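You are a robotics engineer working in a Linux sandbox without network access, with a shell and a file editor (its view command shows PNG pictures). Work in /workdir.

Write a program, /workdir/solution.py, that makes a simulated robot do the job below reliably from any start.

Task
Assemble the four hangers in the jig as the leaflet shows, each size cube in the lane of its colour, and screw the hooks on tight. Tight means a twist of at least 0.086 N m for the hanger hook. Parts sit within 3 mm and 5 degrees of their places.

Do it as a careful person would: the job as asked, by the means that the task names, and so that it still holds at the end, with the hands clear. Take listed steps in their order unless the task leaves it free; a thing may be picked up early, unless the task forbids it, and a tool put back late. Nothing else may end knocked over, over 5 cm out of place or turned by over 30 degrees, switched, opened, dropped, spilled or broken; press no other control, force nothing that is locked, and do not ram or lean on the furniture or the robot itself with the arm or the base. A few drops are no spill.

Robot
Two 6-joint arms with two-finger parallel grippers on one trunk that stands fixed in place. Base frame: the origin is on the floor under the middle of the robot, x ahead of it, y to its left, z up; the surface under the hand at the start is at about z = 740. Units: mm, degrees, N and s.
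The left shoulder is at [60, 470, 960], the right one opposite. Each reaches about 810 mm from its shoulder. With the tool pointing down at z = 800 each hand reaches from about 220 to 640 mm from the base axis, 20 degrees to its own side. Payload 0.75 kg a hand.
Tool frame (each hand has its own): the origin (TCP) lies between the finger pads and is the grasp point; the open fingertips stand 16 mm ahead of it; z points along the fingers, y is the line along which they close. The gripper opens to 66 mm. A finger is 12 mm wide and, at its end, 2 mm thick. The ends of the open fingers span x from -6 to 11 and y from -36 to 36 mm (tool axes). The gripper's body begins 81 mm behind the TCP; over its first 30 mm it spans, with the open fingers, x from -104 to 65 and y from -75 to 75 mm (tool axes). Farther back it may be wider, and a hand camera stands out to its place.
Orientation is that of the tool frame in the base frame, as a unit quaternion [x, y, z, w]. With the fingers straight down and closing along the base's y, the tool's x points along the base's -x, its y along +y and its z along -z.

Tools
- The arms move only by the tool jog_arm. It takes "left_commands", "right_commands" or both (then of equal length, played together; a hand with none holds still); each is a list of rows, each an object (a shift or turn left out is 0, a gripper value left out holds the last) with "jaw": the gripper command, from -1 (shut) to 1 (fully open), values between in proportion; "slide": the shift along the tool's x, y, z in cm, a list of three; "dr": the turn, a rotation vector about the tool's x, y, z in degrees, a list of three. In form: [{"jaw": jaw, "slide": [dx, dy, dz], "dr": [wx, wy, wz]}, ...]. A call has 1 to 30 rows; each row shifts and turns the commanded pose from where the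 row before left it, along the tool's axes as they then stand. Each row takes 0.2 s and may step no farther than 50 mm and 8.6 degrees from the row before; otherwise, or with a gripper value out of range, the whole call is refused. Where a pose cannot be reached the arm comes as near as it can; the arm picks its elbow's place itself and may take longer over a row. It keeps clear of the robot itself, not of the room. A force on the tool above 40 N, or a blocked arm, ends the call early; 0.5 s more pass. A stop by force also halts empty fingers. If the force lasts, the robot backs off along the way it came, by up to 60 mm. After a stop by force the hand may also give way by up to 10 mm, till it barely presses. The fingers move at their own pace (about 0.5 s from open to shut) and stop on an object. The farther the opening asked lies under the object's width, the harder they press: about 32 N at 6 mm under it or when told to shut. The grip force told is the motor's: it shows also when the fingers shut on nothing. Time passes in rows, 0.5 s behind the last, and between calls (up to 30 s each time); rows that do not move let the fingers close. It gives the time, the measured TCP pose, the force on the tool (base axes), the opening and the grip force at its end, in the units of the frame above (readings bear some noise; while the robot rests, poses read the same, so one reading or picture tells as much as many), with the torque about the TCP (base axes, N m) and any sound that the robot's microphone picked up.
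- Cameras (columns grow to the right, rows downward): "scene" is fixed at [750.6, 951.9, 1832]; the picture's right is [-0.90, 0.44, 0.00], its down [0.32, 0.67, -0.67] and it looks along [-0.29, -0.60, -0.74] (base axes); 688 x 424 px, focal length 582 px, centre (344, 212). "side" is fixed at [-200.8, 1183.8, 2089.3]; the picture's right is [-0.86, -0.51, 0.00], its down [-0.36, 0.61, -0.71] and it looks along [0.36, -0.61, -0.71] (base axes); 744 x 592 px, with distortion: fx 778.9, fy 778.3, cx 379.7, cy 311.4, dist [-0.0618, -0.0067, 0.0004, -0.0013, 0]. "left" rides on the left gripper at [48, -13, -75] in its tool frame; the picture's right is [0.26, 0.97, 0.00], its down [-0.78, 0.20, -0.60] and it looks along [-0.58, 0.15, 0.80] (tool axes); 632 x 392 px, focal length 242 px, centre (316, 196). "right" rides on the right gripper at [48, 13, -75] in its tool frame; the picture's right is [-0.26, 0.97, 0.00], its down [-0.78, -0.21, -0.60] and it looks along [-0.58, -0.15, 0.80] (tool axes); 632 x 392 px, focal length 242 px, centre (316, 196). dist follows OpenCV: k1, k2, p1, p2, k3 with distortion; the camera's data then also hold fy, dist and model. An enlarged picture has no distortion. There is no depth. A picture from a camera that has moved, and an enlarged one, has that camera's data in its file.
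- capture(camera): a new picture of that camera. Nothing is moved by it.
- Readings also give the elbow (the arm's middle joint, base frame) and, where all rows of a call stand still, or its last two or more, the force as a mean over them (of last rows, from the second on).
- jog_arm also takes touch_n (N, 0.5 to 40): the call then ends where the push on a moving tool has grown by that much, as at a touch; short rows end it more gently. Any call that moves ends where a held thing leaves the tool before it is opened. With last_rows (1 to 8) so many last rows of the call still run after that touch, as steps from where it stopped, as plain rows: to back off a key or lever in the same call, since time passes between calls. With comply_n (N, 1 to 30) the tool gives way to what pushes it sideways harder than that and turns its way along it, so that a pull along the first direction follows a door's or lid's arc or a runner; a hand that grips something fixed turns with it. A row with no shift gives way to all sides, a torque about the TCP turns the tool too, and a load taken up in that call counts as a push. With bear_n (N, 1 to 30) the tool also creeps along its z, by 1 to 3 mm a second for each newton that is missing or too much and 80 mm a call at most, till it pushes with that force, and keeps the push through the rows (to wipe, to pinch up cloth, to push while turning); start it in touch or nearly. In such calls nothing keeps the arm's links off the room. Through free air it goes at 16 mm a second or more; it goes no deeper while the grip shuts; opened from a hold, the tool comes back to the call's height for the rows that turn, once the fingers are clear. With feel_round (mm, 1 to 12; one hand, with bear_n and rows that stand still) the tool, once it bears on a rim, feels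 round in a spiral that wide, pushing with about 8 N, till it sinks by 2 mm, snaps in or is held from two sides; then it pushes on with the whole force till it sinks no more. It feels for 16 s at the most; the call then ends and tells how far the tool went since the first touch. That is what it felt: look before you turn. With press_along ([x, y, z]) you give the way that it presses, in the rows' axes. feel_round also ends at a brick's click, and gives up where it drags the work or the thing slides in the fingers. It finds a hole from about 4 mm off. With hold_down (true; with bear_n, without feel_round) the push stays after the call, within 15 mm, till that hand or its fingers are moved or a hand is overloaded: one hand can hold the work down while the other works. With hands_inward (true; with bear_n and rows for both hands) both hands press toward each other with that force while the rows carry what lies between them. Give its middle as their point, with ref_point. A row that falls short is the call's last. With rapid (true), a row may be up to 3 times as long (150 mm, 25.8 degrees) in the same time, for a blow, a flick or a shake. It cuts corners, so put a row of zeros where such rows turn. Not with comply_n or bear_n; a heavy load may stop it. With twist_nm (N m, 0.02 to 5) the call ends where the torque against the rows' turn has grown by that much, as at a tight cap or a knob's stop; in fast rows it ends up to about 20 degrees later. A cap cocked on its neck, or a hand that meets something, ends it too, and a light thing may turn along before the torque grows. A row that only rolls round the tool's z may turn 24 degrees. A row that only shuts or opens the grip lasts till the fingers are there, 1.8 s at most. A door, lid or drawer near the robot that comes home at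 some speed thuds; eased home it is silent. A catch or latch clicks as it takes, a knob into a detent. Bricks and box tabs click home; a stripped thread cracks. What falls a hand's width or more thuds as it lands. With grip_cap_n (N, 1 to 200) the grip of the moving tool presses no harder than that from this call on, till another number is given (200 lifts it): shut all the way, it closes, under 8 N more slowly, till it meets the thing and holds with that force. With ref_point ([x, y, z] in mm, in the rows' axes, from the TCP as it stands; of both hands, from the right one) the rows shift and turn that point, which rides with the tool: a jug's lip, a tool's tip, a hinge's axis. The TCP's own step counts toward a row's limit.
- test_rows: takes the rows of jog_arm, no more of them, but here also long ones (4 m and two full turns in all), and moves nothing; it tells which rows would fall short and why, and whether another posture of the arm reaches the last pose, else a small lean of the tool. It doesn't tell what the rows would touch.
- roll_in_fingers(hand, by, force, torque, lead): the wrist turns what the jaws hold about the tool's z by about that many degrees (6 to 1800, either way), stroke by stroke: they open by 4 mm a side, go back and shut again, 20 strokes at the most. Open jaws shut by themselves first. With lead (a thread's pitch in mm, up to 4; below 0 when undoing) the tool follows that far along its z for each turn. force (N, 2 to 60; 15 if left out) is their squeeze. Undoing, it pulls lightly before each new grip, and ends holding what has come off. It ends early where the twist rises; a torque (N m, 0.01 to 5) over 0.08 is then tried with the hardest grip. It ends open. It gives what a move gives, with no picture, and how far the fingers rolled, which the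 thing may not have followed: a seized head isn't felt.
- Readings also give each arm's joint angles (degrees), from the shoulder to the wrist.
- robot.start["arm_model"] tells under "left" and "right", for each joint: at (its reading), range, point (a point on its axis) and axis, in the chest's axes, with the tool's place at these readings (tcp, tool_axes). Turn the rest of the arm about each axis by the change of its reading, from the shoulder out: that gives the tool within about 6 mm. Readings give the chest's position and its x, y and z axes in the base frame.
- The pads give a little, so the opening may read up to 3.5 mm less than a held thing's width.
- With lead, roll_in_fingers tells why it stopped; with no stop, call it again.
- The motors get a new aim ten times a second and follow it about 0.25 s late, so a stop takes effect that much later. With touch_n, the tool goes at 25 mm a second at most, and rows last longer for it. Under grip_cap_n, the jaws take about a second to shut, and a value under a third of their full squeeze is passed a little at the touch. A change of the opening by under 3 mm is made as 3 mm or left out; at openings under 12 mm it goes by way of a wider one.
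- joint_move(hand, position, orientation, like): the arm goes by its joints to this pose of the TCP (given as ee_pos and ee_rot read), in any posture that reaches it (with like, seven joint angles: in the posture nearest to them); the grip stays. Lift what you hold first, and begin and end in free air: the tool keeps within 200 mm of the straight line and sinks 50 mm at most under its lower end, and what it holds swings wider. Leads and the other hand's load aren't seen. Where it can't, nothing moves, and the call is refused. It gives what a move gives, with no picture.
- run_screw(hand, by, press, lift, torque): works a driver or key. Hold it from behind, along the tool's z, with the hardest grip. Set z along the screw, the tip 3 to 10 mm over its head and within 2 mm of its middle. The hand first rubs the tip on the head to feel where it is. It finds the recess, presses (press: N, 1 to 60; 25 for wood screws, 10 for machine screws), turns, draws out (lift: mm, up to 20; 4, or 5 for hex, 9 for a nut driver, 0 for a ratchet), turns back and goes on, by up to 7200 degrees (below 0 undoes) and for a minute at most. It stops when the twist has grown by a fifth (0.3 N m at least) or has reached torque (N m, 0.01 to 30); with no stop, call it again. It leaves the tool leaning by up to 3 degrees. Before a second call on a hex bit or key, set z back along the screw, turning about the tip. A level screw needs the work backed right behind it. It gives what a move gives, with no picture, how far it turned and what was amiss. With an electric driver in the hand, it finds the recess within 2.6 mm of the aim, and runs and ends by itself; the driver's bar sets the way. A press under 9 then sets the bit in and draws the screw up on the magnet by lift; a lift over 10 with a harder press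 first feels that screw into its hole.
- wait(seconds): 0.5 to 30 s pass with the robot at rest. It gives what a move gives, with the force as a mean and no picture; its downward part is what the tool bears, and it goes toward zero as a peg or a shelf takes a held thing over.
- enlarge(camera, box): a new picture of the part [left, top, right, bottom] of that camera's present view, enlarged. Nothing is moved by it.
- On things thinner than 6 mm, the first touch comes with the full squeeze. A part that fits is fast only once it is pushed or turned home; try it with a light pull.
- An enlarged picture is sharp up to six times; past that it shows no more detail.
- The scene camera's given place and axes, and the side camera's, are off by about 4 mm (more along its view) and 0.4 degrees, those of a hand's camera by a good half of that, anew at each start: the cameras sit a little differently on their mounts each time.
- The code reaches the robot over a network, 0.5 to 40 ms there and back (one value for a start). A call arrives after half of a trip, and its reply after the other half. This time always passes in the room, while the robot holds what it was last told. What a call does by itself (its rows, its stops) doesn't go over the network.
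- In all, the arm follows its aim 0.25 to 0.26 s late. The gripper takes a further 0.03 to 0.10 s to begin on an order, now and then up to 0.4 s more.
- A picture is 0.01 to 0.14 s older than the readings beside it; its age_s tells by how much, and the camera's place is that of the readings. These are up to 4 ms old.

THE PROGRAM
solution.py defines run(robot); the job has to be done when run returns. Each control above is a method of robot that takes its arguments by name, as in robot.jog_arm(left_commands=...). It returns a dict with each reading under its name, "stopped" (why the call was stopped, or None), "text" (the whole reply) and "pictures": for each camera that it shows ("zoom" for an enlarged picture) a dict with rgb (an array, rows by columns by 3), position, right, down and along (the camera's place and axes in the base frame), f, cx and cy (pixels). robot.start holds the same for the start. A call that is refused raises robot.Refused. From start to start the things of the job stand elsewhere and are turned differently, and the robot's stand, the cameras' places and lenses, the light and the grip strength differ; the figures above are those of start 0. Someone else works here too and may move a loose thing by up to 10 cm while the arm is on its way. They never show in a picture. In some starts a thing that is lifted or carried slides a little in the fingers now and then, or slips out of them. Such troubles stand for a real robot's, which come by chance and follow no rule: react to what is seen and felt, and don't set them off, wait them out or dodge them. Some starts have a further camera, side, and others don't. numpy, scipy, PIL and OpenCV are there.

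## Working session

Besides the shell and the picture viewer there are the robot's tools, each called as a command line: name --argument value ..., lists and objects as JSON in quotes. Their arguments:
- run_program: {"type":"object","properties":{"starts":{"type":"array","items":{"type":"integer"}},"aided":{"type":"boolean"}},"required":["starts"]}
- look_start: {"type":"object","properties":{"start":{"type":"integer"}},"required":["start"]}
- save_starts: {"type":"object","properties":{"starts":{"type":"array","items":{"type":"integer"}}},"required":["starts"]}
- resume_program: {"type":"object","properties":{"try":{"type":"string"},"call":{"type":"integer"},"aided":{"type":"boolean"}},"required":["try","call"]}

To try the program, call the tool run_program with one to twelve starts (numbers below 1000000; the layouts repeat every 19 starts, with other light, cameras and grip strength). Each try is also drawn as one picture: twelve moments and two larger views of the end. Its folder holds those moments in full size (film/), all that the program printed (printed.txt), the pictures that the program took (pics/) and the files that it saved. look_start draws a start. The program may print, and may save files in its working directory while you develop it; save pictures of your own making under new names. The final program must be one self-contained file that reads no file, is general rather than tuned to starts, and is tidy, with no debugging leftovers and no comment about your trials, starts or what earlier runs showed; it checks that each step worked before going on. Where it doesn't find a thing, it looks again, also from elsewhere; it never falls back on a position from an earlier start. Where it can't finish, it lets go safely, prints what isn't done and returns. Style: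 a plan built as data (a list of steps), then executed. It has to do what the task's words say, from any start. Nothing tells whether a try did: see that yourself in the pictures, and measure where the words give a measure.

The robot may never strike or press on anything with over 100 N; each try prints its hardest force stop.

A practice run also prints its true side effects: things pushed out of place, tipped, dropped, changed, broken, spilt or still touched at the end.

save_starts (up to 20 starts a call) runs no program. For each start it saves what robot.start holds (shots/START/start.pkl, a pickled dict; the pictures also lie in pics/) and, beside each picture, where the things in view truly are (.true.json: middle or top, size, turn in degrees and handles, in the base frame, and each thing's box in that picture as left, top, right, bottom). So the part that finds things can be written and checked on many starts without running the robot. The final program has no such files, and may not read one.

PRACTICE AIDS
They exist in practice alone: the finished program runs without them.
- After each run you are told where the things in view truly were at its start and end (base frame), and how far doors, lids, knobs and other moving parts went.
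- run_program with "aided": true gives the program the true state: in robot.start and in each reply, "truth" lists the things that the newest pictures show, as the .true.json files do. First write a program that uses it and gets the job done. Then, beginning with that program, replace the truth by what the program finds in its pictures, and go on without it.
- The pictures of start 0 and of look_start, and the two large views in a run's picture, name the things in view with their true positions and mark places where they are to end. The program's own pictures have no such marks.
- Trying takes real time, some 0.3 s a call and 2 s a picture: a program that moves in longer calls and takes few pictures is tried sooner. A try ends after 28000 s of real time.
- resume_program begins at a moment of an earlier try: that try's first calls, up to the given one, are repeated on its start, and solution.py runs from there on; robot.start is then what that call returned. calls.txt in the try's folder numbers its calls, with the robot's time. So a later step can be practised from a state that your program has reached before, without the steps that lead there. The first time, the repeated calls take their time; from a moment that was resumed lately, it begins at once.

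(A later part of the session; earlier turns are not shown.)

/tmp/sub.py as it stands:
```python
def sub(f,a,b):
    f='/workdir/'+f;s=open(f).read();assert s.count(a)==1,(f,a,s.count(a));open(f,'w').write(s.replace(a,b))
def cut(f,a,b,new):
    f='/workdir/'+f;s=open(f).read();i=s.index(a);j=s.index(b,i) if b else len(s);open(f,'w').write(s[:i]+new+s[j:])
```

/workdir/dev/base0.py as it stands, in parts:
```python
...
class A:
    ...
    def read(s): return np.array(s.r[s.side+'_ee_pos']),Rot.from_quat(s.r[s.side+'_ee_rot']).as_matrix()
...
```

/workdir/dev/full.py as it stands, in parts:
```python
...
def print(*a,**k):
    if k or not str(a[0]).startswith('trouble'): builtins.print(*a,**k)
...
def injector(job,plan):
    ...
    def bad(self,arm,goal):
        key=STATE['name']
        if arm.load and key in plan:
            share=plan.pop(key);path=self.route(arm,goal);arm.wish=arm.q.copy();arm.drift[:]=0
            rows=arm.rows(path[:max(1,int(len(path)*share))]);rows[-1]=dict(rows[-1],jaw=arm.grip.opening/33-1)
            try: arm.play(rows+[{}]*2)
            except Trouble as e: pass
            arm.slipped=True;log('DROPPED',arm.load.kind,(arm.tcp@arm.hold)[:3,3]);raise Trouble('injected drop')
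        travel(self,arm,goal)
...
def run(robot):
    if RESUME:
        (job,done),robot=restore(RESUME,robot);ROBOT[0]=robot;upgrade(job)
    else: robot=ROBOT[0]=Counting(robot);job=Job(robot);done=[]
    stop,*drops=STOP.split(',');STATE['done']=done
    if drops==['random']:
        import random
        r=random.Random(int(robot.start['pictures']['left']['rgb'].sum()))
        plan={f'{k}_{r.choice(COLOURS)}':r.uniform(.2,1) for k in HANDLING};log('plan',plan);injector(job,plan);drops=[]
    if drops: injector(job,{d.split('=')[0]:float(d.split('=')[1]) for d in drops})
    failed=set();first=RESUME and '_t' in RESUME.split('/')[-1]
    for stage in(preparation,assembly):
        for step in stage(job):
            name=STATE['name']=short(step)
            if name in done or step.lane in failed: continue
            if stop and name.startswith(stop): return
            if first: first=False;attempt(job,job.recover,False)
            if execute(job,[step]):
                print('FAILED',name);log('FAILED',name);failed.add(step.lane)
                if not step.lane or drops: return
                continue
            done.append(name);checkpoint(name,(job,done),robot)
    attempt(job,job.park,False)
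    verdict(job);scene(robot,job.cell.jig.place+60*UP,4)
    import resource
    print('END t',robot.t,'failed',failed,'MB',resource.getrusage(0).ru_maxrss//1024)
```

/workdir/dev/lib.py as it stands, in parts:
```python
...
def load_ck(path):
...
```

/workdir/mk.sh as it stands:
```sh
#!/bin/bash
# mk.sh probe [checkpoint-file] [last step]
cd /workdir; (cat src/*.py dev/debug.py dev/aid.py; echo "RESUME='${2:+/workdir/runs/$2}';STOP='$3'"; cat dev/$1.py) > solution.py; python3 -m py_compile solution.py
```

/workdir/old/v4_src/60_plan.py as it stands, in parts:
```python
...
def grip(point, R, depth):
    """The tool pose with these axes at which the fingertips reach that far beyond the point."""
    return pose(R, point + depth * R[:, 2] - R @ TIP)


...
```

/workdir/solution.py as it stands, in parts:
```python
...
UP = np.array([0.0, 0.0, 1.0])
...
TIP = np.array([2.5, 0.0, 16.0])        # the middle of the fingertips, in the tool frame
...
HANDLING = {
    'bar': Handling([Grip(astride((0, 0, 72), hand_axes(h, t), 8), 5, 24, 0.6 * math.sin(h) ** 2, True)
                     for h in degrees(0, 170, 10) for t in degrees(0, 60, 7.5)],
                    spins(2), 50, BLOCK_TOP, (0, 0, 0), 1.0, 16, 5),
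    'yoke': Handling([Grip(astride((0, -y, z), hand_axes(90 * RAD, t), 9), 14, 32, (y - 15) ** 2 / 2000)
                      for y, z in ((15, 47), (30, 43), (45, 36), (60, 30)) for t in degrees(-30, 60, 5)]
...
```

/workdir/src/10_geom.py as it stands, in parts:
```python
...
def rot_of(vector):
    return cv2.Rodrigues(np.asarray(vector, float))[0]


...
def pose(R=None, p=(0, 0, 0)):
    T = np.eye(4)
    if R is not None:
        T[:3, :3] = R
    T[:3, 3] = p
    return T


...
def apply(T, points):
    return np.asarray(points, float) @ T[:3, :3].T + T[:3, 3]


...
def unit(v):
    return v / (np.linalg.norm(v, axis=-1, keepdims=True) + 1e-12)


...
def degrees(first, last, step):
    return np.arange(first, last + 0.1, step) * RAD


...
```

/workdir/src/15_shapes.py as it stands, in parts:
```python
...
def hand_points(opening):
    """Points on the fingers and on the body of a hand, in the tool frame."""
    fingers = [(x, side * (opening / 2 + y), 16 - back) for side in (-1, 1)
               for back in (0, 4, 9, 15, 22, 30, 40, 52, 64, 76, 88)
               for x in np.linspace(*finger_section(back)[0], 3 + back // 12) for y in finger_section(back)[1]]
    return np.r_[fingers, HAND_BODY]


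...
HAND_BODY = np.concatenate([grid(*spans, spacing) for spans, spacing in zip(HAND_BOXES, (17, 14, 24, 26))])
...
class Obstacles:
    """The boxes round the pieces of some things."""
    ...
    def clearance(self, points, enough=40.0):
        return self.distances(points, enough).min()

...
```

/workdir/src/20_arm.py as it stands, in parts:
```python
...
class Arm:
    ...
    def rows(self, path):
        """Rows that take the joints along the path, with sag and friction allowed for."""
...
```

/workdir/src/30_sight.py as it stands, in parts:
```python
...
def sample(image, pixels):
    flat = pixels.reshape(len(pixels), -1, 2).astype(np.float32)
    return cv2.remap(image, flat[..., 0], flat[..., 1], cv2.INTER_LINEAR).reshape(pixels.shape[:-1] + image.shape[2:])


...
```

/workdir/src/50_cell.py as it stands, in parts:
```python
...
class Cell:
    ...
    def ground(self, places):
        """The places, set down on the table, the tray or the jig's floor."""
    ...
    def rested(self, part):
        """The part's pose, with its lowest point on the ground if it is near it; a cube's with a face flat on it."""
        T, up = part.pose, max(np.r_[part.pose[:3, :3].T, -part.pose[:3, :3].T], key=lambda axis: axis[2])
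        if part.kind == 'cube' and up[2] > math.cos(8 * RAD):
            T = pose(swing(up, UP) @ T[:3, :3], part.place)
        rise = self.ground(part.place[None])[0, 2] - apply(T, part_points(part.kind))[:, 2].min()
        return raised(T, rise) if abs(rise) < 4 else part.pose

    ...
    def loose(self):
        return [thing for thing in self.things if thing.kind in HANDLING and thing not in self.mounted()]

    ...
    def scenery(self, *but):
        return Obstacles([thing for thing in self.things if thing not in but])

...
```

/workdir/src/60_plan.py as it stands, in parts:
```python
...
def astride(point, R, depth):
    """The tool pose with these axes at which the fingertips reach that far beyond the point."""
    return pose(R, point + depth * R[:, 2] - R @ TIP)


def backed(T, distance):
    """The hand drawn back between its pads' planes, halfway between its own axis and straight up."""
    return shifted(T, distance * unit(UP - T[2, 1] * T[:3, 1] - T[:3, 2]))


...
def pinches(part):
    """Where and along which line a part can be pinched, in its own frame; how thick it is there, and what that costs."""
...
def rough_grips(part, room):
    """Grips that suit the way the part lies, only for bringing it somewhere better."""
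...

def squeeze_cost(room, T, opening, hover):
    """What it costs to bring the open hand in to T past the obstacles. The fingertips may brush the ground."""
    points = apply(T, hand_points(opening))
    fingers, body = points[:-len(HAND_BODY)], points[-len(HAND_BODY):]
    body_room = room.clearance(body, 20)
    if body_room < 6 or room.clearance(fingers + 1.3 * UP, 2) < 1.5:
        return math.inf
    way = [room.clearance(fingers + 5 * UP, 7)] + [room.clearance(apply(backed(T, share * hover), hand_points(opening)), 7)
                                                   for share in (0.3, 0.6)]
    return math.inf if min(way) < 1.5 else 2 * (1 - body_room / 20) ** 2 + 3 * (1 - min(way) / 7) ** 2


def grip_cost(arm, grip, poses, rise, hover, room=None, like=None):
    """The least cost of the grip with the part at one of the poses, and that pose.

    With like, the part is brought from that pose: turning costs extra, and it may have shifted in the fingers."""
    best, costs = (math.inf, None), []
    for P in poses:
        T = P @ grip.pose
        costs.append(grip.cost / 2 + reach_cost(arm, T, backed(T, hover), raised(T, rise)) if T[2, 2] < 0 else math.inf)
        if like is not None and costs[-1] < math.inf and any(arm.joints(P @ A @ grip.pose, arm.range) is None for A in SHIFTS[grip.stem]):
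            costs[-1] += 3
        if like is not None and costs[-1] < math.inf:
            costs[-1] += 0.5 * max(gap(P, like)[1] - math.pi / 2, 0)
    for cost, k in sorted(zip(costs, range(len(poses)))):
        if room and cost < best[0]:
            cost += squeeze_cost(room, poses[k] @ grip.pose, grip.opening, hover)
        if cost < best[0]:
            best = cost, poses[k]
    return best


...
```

```bash
cd /workdir; cat > /tmp/t6.py <<'E'
exec(open('/workdir/dev/lib.py').read())
job=load_ck(sys.argv[1]);C=job.cell;kind=sys.argv[2];colour=sys.argv[3]
for part in job.loose(kind,colour):
    if not part.astray: continue
    part.pose=C.rested(part);room=C.scenery(part);how=HANDLING[kind]
    for g in rough_grips(part,room):
        T=part.pose@g.pose;P=apply(T,hand_points(g.opening));F,B=P[:-len(HAND_BODY)],P[-len(HAND_BODY):]
        print(apply(T,TIP),T[:3,2],T[:3,1],g.opening,'body',round(room.clearance(B,20),1),'f',round(room.clearance(F+1.3*UP,2),1),round(room.clearance(F+5*UP,7),1),[round(room.clearance(apply(backed(T,s*how.hover),hand_points(g.opening)),7),1) for s in(.3,.6)])
    own=Obstacles([part])
    for point,line,width,cost in pinches(part)[:12]:
        across=part.pose[:3,:3]@line;down=unit(across[2]*across-UP);out=[]
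        for tilt in degrees(-60,60,30):
            R=rot_of(tilt*across)@np.c_[np.cross(across,down),across,down];P=apply(astride(apply(part.pose,point),R,2),hand_points(round(width+8)));out+=[round(own.clearance(P,5),1),round(room.clearance(P,5),1),'|']
        print(apply(part.pose,point),across,*out)
E
python3 /tmp/t6.py 055_start415/ck_hook_red_t1.pkl hook red
```

```text
[ 527.24 -316.79  763.51] [-0.25  0.48 -0.84] [ 0.73 -0.48 -0.49] 19 body 20.0 f 1.4 1.4 [np.float64(7.0), np.float64(7.0)]
[ 526.32 -316.79  762.14] [-0.41  0.27 -0.87] [ 0.73 -0.48 -0.49] 19 body 20.0 f 0.9 0.9 [np.float64(7.0), np.float64(7.0)]
[ 527.24 -316.79  763.51] [-0.25  0.48 -0.84] [-0.73  0.48  0.49] 19 body 20.0 f 1.1 1.1 [np.float64(7.0), np.float64(7.0)]
[ 526.93 -317.2   763.45] [-0.41  0.27 -0.87] [-0.73  0.48  0.49] 19 body 20.0 f 0.9 0.9 [np.float64(7.0), np.float64(7.0)]
[ 495.09 -264.56  759.02] [-0.8  -0.33  0.5 ] -0.3 -15.4 | -0.4 -2.9 | 2.0 -9.8 | 1.3 -7.5 | 1.8 -34.1 |
[ 495.09 -264.56  759.02] [-0.91 -0.42  0.  ] -1.8 -6.6 | 2.5 -0.3 | 3.0 -3.2 | 2.5 -6.6 | 2.8 -28.5 |
[ 495.09 -264.56  759.02] [-0.77 -0.4  -0.5 ] -1.8 -15.4 | 2.6 -6.4 | 3.1 -1.2 | 2.7 -7.5 | 2.8 -34.1 |
[ 509.88 -283.3   762.13] [-0.28 -0.83  0.48] -0.5 -47.2 | 0.6 -4.7 | 0.2 -6.2 | -1.6 -9.8 | -3.2 -31.0 |
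[ 509.88 -283.3   762.13] [-0.18 -0.98  0.  ] -1.6 -32.6 | -1.2 -5.9 | -0.6 -5.9 | -0.8 -5.7 | -4.8 -25.4 |
[ 509.88 -283.3   762.13] [-0.03 -0.88 -0.48] -0.3 -36.2 | -1.8 -6.9 | -0.2 -6.8 | -0.9 -6.8 | -1.2 -31.0 |
[ 521.86 -287.27  765.29] [-0.49 -0.72  0.49] -1.1 -43.9 | -0.2 -2.4 | 0.6 -3.9 | 0.5 -6.1 | -1.0 -27.8 |
[ 521.86 -287.27  765.29] [-0.46 -0.89  0.  ] -0.4 -31.3 | 0.1 -4.9 | -0.4 -2.7 | -1.1 -5.2 | -1.4 -22.2 |
[ 521.86 -287.27  765.29] [-0.3  -0.82 -0.49] -0.5 -20.1 | -1.8 -6.7 | -1.2 -6.4 | -0.5 -6.9 | -0.7 -27.9 |
[ 530.11 -295.48  767.15] [-0.78 -0.37  0.5 ] -0.4 -8.5 | 1.0 -6.5 | 0.7 -4.6 | 0.6 -5.8 | -0.4 -26.0 |
[ 530.11 -295.48  767.15] [-0.88 -0.47  0.  ] -1.2 -4.2 | -1.8 -3.1 | -1.0 -0.9 | -1.2 -5.8 | -1.2 -20.3 |
[ 530.11 -295.48  767.15] [-0.75 -0.44 -0.5 ] -0.7 -8.4 | -1.4 -6.5 | -1.6 -4.6 | -0.9 -6.7 | -0.6 -26.0 |
```

```bash
cd /workdir; cat > /tmp/e3.py <<'E'
exec(open('/tmp/sub.py').read())
cut('src/60_plan.py','def squeeze_cost','def grip_cost','''def squeeze_cost(room, T, opening, hover, least=1.5):
    """What it costs to bring the open hand in to T past the obstacles, with the least room. The fingertips may brush the ground."""
    points = apply(T, hand_points(opening))
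    fingers, body = points[:-len(HAND_BODY)], points[-len(HAND_BODY):]
    body_room = room.clearance(body, 20)
    if body_room < 6 or room.clearance(fingers + 1.3 * UP, 2) < least:
        return math.inf
    way = min(room.clearance(fingers + 5 * UP, 7), *(room.clearance(apply(backed(T, share * hover), hand_points(opening)), 7)
                                                     for share in (0.3, 0.6)))
    return math.inf if way < least else 2 * (1 - body_room / 20) ** 2 + 3 * (1 - way / 7) ** 2 + 3 * (way < 1.5)


''')
sub('src/60_plan.py',"grip.opening, hover)\n        if cost < best","grip.opening, hover, 1.5 if grip.fine else 0.5)\n        if cost < best")
sub('dev/full.py',"r.uniform(.2,1) for k in HANDLING}","r.choice([r.randint(3,10),r.randint(3,10),r.randint(3,10),r.uniform(.2,.99)]) for k in r.sample(list(HANDLING),int(drops[0][6:] or 4))}")
sub('dev/full.py',"if drops==['random']:","if drops and drops[0].startswith('random'):")
sub('dev/full.py',"path[:max(1,int(len(path)*share))]","path[:max(1,int(len(path)*share) if share<=1 else share)]")
E
python3 /tmp/e3.py; python3 /tmp/t5.py 055_start415/ck_hook_red_t1.pkl hook red; grep -n "left the tool\|slipped" -r src | head; for r in 054_start400 054_start406 055_start411 055_start413 055_start415; do grep -n "left the tool" -B1 runs/$r/log.txt | cut -c1-200; done; cat sum.sh
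```

```text
[[0.87, -0.27, 0.42, 491.72], [0.42, -0.06, -0.9, -257.32], [0.27, 0.96, 0.07, 758.48]] [523.09 186.61   0.  ] [ 473.58 -116.17  766.2 ]
rise 43
left fine 48 [0, 0, 0] inf
left rough 4 [0, 0, 0] inf
right fine 48 [6, 6, 0] inf
right rough 4 [4, 4, 4] 6.514906501478707
('right', 'ground', np.float64(12.613742181518827)) 9.994561195373535
src/20_arm.py:37:        self.slipped = False
src/20_arm.py:134:                self.slipped |= 'left the tool' in fault
src/70_hands.py:84:        arm.load, arm.grip, arm.source, arm.slipped = part, grip, None if giver.load else part.pose, False
src/70_hands.py:97:        if arm.opening < (7 if part.kind in ('yoke', 'cube') else 1.2) or arm.slipped:
src/70_hands.py:99:            raise Trouble(f'the {part.kind} slipped out of the fingers')
105-  342  241 f147    hold bar [ 0.45 -0.06  0.04] [-0.2   0.04  0.01] 0.81 0.82 703 3.7 
106:  345  242 f147 TROUBLE the left arm was stopped: stopped in row 8 (left hand): the held thing left the tool; the commanded pose is now the measured one
53-  183  120 f91    hold bar [-0.98  0.71 -0.66] [ 0.19  0.42 -0.48] 0.76 0.77 491 3.6 
54:  186  121 f91 TROUBLE the left arm was stopped: stopped in row 7 (left hand): the held thing left the tool; the commanded pose is now the measured one
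--
175-  539  387 f217    hold yoke [-0.44  0.08  0.36] [ 0.26  0.87 -0.07] 0.74 0.75 504 12.9 
176:  544  388 f217 TROUBLE the right arm was stopped: stopped in row 16 (right hand): the held thing left the tool; the commanded pose is now the measured one
239-  714  490 f292    hold yoke [-0.42  0.18 -0.46] [-0.01  0.9   0.02] 0.81 0.78 303 13.0 
240:  716  491 f292 TROUBLE the right arm was stopped: stopped in row 6 (right hand): the held thing left the tool; the commanded pose is now the measured one
92-  290  175 f153    hold bar [-0.16 -0.26  0.08] [-0.32 -0.14 -1.54] 0.79 0.79 485 3.4 
93:  292  176 f153 TROUBLE the left arm was stopped: stopped in row 5 (left hand): the held thing left the tool; the commanded pose is now the measured one
--
483- 1325  790 f629    hold cube [0.4  0.13 0.94] [-0.52  0.09 -0.19] 0.82 0.82 198 15.3 
484: 1327  791 f629 TROUBLE the right arm was stopped: stopped in row 6 (right hand): the held thing left the tool; the commanded pose is now the measured one
185-  549  381 f245    hold bar [-0.01 -0.07 -0.03] [0.23 0.31 0.08] 0.73 0.72 440 3.7 
186:  551  382 f245 TROUBLE the left arm was stopped: stopped in row 6 (left hand): the held thing left the tool; the commanded pose is now the measured one
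--
378- 1118  781 f453    hold cube [ 0.2  -0.09  0.04] [ 0.06 -0.23  0.03] 0.66 0.68 178 15.3 
379: 1121  782 f453 TROUBLE the left arm was stopped: stopped in row 9 (left hand): the held thing left the tool; the commanded pose is now the measured one
#!/bin/bash
# sum.sh RUN-PREFIX : troubles, skews and verdicts of a batch
for d in runs/$1_start*; do echo "== ${d#runs/}"; grep -E "TROUBLE|FAILED|NOT |SHORT|STUCK|DROPPED|ERROR|AGAIN|CROSSWISE" $d/log.txt | sed -E 's/^ *[0-9]+ +([0-9]+) f[0-9]+ +/\1 /; s/ +/ /g' | cut -c1-110 | awk '{k=$0; sub(/^[0-9]+ /,"",k); if(k!=p) printf "%s; ", $0; p=k} END{print ""}' | cut -c1-${2:-900}; grep SKEW $d/log.txt | awk '{printf "%s %s/%s ", substr($5,1,1),$6,$8} END{print ""}'; done
```

```bash
cd /workdir; cat src/20_arm.py; grep -n "SHORTFALL" -B3 -A3 runs/055_start415/log.txt runs/055_start420/log.txt | cut -c1-420 | head -40
```

```text
# ---------------------------------------------------------------- the arms

class Arm:
    """One arm. Joint vectors are readings; poses are true ones, as far as the arm is calibrated."""

    JOINTS = [0, 1, 3, 4, 5, 6]
    KNEE, LEAST_WRIST = (14 * RAD, 154 * RAD), 5 * RAD
    SPARE = np.array([(3, -3), (3, -1.3), (10, -3), (3, -3), (7, -3), (3, -3)]) * RAD

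    def __init__(self, robot, side):
        self.robot, self.side = robot, side
        model = robot.start['arm_model'][side]
        points = np.array(model['point'])[self.JOINTS]
        upper = points[2] - points[1]
        self.sense = model['axis'][0][2]
        self.shoulder = points[1] + np.round(robot.start['chest position'])
        self.upper = np.linalg.norm(upper)
        self.bend = math.atan2((rot_z(self.sense * model['at'][0] * RAD).T @ upper)[0], upper[2]) - model['at'][1] * RAD
        self.fore = np.linalg.norm(points[4] - points[2])
        self.fore_points = np.concatenate([ring(42, z, 8) for z in np.linspace(0, self.fore + 30, 12)])
        self.hand = np.linalg.norm(model['tcp'] - points[4])
        self.range = (np.array(model['range'])[self.JOINTS] + (2, -2)) * RAD
        self.range[1, 1] += 1.8 * RAD
        self.range[2], self.range[4, 0] = self.KNEE, self.LEAST_WRIST
        self.limits = self.range + self.SPARE       # plans keep within these
        self.errors = np.zeros(15)      # of the joints' zeros (6), the shoulder's place (3), the camera's mount (6)
        self.note(robot.start)
        self.whole_view = robot.start['pictures'][side]
        self.mount = inv(self.links(self.q)[2]) @ camera_pose(self.whole_view)
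        self.aim = self.q - self.slack(self.q)[0]       # what the motors were last told
        self.wish = self.q.copy()                       # where that was meant to bring the joints
        self.drift = np.zeros(6)
        self.load = self.grip = None                    # the part in the fingers, and how it was meant to be held
        self.source = None                              # the pose from which it was lifted, unless it was handed over
        self.slipped = False
        self.grasp = self.hold = np.eye(4)              # its pose in the tool frame: when it was taken, and now
        self.gains = white_balance(View(self.whole_view, self.tcp @ self.lens, self.fingers(self.tcp)))

    def links(self, q):
        """Elbow, wrist and tool pose of the ideal arm."""
        base = rot_z(self.sense * q[0])
        elbow = self.shoulder + base @ rot_y(q[1] + self.bend)[:, 2] * self.upper
        fore = base @ rot_y(q[1] + q[2])
        wrist = elbow + fore[:, 2] * self.fore
        R = fore @ rot_z(self.sense * q[3]) @ rot_y(q[4]) @ rot_z(self.sense * q[5])
        return elbow, wrist, pose(R, wrist + R[:, 2] * self.hand)

    def tool(self, q, errors=None):
        errors = self.errors if errors is None else errors
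        return shifted(self.links(q + errors[:6])[2], errors[6:9])

    @property
    def tcp(self):
        return self.tool(self.q)

    @property
    def lens(self):
        """The hand camera's pose in the tool frame."""
        return nudged(self.mount, self.errors[9:])

    def joints(self, T, limits=None):
        """The readings at which the tool truly has this pose, or None if they are beyond the limits."""
        low, high = (self.limits if limits is None else limits).T
        w = T[:3, 3] - T[:3, 2] * self.hand - self.shoulder - self.errors[6:9]
        c = (w @ w - self.upper ** 2 - self.fore ** 2) / (2 * self.upper * self.fore)
        if abs(c) > 1:
            return None
        knee, heading = math.acos(c), math.atan2(w[1], w[0])
        lift = (math.atan2(math.hypot(w[0], w[1]), w[2])
                - math.atan2(self.fore * math.sin(knee), self.upper + self.fore * c))
        M = (rot_z(heading) @ rot_y(lift + knee)).T @ T[:3, :3]
        q = np.array([self.sense * heading, lift - self.bend, knee + self.bend,
                      self.sense * math.atan2(M[1, 2], M[0, 2]), math.acos(min(1.0, M[2, 2])),
                      self.sense * math.atan2(M[2, 1], -M[2, 0])]) - self.errors[:6]
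        return q if np.all((q > low) & (q < high)) else None

    def posture(self, T):
        q = self.joints(T, self.range)
        if q is None:
            raise Trouble(f'the {self.side} arm does not reach')
        return q

    def bearing(self, point):
        return math.atan2(point[1] - self.shoulder[1], point[0] - self.shoulder[0])

    def slack(self, q):
        """How far the joints sag from their aim, and how far friction makes them trail it."""
        lever = math.sin(q[1] + self.bend) + 0.6 * math.sin(q[1] + q[2])
        return (np.array([0, lever, 0.35, 0, 0.1, 0]) * RAD,
                np.array([0.17, 0.25 + 0.52 * lever, 0.38, 0.05, 0.08, 0]) * RAD)

    def note(self, reply):
        """Takes in a reply. The rounded joint angles are sharpened with the tool's and the elbow's readings."""
        read = {key[len(self.side) + 1:]: value for key, value in reply.items() if key.startswith(self.side)}
        rough = np.array(read['joint angles'])[self.JOINTS] * RAD
        axes = Rotation.from_quat(read['ee_rot']).as_matrix()

        def misfit(q):
            elbow, _, T = self.links(q)
            return np.r_[(q - rough) / (0.04 * RAD), (T[:3, 3] - read['ee_pos']) / 0.06,
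                         (elbow - read['elbow']) / 0.15, rotvec(axes.T @ T[:3, :3]) / (0.05 * RAD)]

        self.q = rough - np.linalg.lstsq(slopes(misfit, rough), misfit(rough), rcond=None)[0]
        self.opening = read['finger_gap']
        self.force, self.moment = np.array(read['ft_force']), np.array(read['moment'])

    def rows(self, path):
        """Rows that take the joints along the path, with sag and friction allowed for."""
        rows = []
        for q in path:
            sag, friction = self.slack(q)
            aim = q - sag + friction * np.clip((q - self.wish) / (0.04 * RAD), -1, 1) - self.drift
            length, angle = gap(self.links(self.aim)[2], self.links(aim)[2])
            for step in np.linspace(self.aim, aim, 2 + int(max(length / 45, angle / (8 * RAD))))[1:]:
                move = inv(self.links(self.aim)[2]) @ self.links(step)[2]
                rows.append({'slide': (move[:3, 3] / 10).tolist(), 'dr': (rotvec(move[:3, :3]) / RAD).tolist()})
                self.aim = step
            self.wish = np.array(q)
        return rows

    def play(self, rows, **options):
        for first in range(0, len(rows), 30):
            try:
                reply = self.robot.jog_arm(**{self.side + '_commands': rows[first:first + 30]}, **options)
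                self.note(reply)
                fault = reply['stopped'] or 'out of reach' in reply['text'] and 'it fell short'
                if 'out of reach' in reply['text']: log('   SHORTFALL', [l for l in reply['text'].split('\n') if 'out of reach' in l], self.q / RAD)
            except self.robot.Refused as refusal:
                fault = str(refusal)
            if fault:
                self.aim, self.wish = self.q - self.slack(self.q)[0], self.q.copy()
                self.slipped |= 'left the tool' in fault
                raise Trouble(f'the {self.side} arm was stopped: {fault}')

    def follow(self, path, learn=0.0, rest=0):
        """Moves along the path. In free air, a share of the miss is learnt for the next move."""
        self.wish = self.q.copy()
        self.play(self.rows(path) + [{}] * rest)
        self.drift += learn * (self.q - self.wish)

    def travel(self, path):
        self.drift[:] = 0
        self.follow(path, rest=2)

    def straight(self, start, goal, step=10.0):
        length, angle = gap(start, goal)
        return [self.posture(between(start, goal, share)) for share in eased(max(length / step, angle / (5 * RAD)))]

    def glide(self, goal, step=10.0, learn=0.0, rest=0):
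        self.follow(self.straight(self.tcp, goal, step), learn, rest)

    def settle(self, goal, within=0.6, point=(0, 0, 0)):
        """Homes in on the goal, in free air, till a point of the tool frame is that near its place sideways."""
        for _ in range(4):
            self.glide(goal, learn=0.3)
            miss = apply(self.tcp, point) - apply(goal, point)
            if np.linalg.norm(miss[:2]) < within and abs(miss[2]) < 2 * within:
                break

    def poise(self, goal):
        """Homes in on the goal, and takes the strain off the joints, so that the fingertips stay there when they are shaken."""
        self.settle(goal, 1.0, TIP)
        self.glide(self.tcp)

    def spin(self, angles, **options):
        """Rolls the last joint alone, by one angle a row. Tells whether it got there without a stop."""
        reply = self.robot.jog_arm(**{self.side + '_commands': [{'dr': [0, 0, a / RAD]} for a in angles]}, **options)
        self.note(reply)
        self.aim[5] += self.sense * sum(angles)
        if reply['stopped']:
            self.aim = self.q - self.slack(self.q)[0]
        return not reply['stopped']

    @property
    def twist(self):
        """The torque against a roll that does up a screw."""
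        return -self.moment @ self.tcp[:3, 2]

    def jaws(self, opening, **options):
        self.play([{'jaw': float(np.clip(opening / 33 - 1, -1, 1))}], **options)

    def lifted(self, q, rise):
        """The joints for a hand that much higher, drawn in as far as the reach demands."""
        T = raised(self.tool(q), rise)
        inward = -rot_z(self.bearing(T[:3, 3] - T[:3, 2] * self.hand))[:, 0]
        options = (self.joints(shifted(T, back * inward)) for back in range(0, 200, 10))
        return next((option for option in options if option is not None), None)

    def strain(self, q):
        """How awkward a posture is: zero in mid range, growing towards the limits and the stretched arm."""
        room = np.minimum(q - self.limits[:, 0], self.limits[:, 1] - q) / RAD
        return float((np.maximum(1 - room / [10, 12, 24, 50, 20, 25], 0) ** 2).sum())

    def points(self, T, opening=None):
        """Points on the hand at pose T: as it is, with what it holds; or else empty and that far open."""
        points = hand_points(round(self.opening if opening is None else opening))
        if opening is None and self.load:
            points = np.r_[points, apply(self.hold, part_points(self.load.kind))]
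        return apply(T, points)

    def forearm(self, q):
        """A frame at the elbow, with its z towards the wrist."""
        elbow, wrist, _ = self.links(q + self.errors[:6])
        return pose(swing(UP, wrist - elbow), elbow + self.errors[6:9])

    def bulk(self, q):
        """Points on the forearm, the hand and what it holds."""
        return np.r_[apply(self.forearm(q), self.fore_points), self.points(self.tool(q))]

    def fingers(self, T):
        return fixture(T, *finger_pieces(self.opening + 1.5 * bool(self.load)))

    def body(self):
        """The forearm and the hand as they stand."""
        return [fixture(self.forearm(self.q), box((-42, 42), (-42, 42), (0, self.fore + 40))), self.fingers(self.tcp),
                fixture(self.tcp, *[box(*spans) for spans in HAND_BOXES])]

    def carried(self):
        return [Thing(self.load.kind, self.tcp @ self.hold)] if self.load else []

    def reset_aim(self):
        """Tells the motors their aim outright, which rows alone cannot. Only in free air."""
        self.aim, self.drift = self.q - self.slack(self.q)[0], np.zeros(6)
        T = self.links(self.aim)[2]
        self.note(self.robot.joint_move(hand=self.side, position=T[:3, 3].tolist(),
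                                        orientation=Rotation.from_matrix(T[:3, :3]).as_quat().tolist()))
runs/055_start415/log.txt-463- 1352  928 f530    measure hook [ 0.06 -0.39 -0.46] [-0.14 -0.16  0.18] 0.75 604 
runs/055_start415/log.txt-464- 1359  936 f534    hold hook [ 0.04 -0.44 -0.34] [-0.23 -0.72 -0.73] 0.72 0.72 632 11.9 
runs/055_start415/log.txt-465- 1366  939 f538    hold hook [-0.03 -0.41 -0.19] [-0.27  0.01 -1.12] 0.76 0.76 630 11.9 
runs/055_start415/log.txt:466: 1369  942 f538    SHORTFALL ['right hand out of reach, approached as far as the arm can: row 1 (row 1: the arm is stretched; short by 4.0 mm and 1.0 degrees)'] [ 29.48  66.73  15.45  19.77  84.55 134.53]
runs/055_start415/log.txt-467- 1369  942 f538 TROUBLE the right arm was stopped: it fell short
runs/055_start415/log.txt-468-[hook_blue_t0 call 943 t 1369 cpu 220]
runs/055_start415/log.txt-469- 1370  946 f542    hold hook [-0.06 -0.39 -0.06] [-0.29  0.09 -0.94] 0.75 0.76 634 11.9 
--
runs/055_start420/log.txt-403- 1332  881 f494      tighten 90 0.22 8.1
runs/055_start420/log.txt-404- 1334  882 f494      tighten 97 0.3 9.0
runs/055_start420/log.txt-405- 1334  882 f494    turns 6.2 twist 0.3
runs/055_start420/log.txt:406: 1335  883 f494    SHORTFALL ["right hand out of reach, approached as far as the arm can: row 1 (row 1: the arm can't take that pose from this posture; short by 0.0 mm and 3.0 degrees)"] [51.7  45.47 50.97 -2.03 48.06 95.46]
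runs/055_start420/log.txt-407- 1335  883 f494 TROUBLE the right arm was stopped: it fell short
runs/055_start420/log.txt-408-[screw_red_t0 call 884 t 1335 cpu 202]
runs/055_start420/log.txt-409- 1336  885 f494    tour 33 0.41 [ 376.38 -118.12 1042.01]
```

```bash
cd /workdir; cat > /tmp/e4.py <<'E'
exec(open('/tmp/sub.py').read())
sub('src/20_arm.py',"""                fault = reply['stopped'] or 'out of reach' in reply['text'] and 'it fell short'
""","""                fault = reply['stopped'] or 'slide' in rows[first] and 'out of reach' in reply['text'] and 'it fell short'
""")
E
python3 /tmp/e4.py; ./mk.sh full "" ",random2"; tail -c 3500 solution.py | head -5; grep -n "^RESUME" solution.py; rm -rf runs/040_* runs/041_* runs/043_* runs/044_* runs/045_* runs/046_*; df -h /workdir | tail -1
```

```text
np.linalg.norm(d):.0f},{t['centre'][2]-z:.0f}"+(f",y{yaw:.0f}" if kind=='cube' else '')+(f",t{t['tilt']}" if t['tilt'] else ''))
        out.append(colour[0].upper()+': '+' '.join(row))
    log('VERDICT',' | '.join(out))
RESUME='';STOP=',random2'
# dev: whole pipeline with checkpoints; INJECT = {kind: share of the carry at which the jaws open}
2804:RESUME='';STOP=',random2'
/dev/vda        252G   21G   61G  26% /
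```

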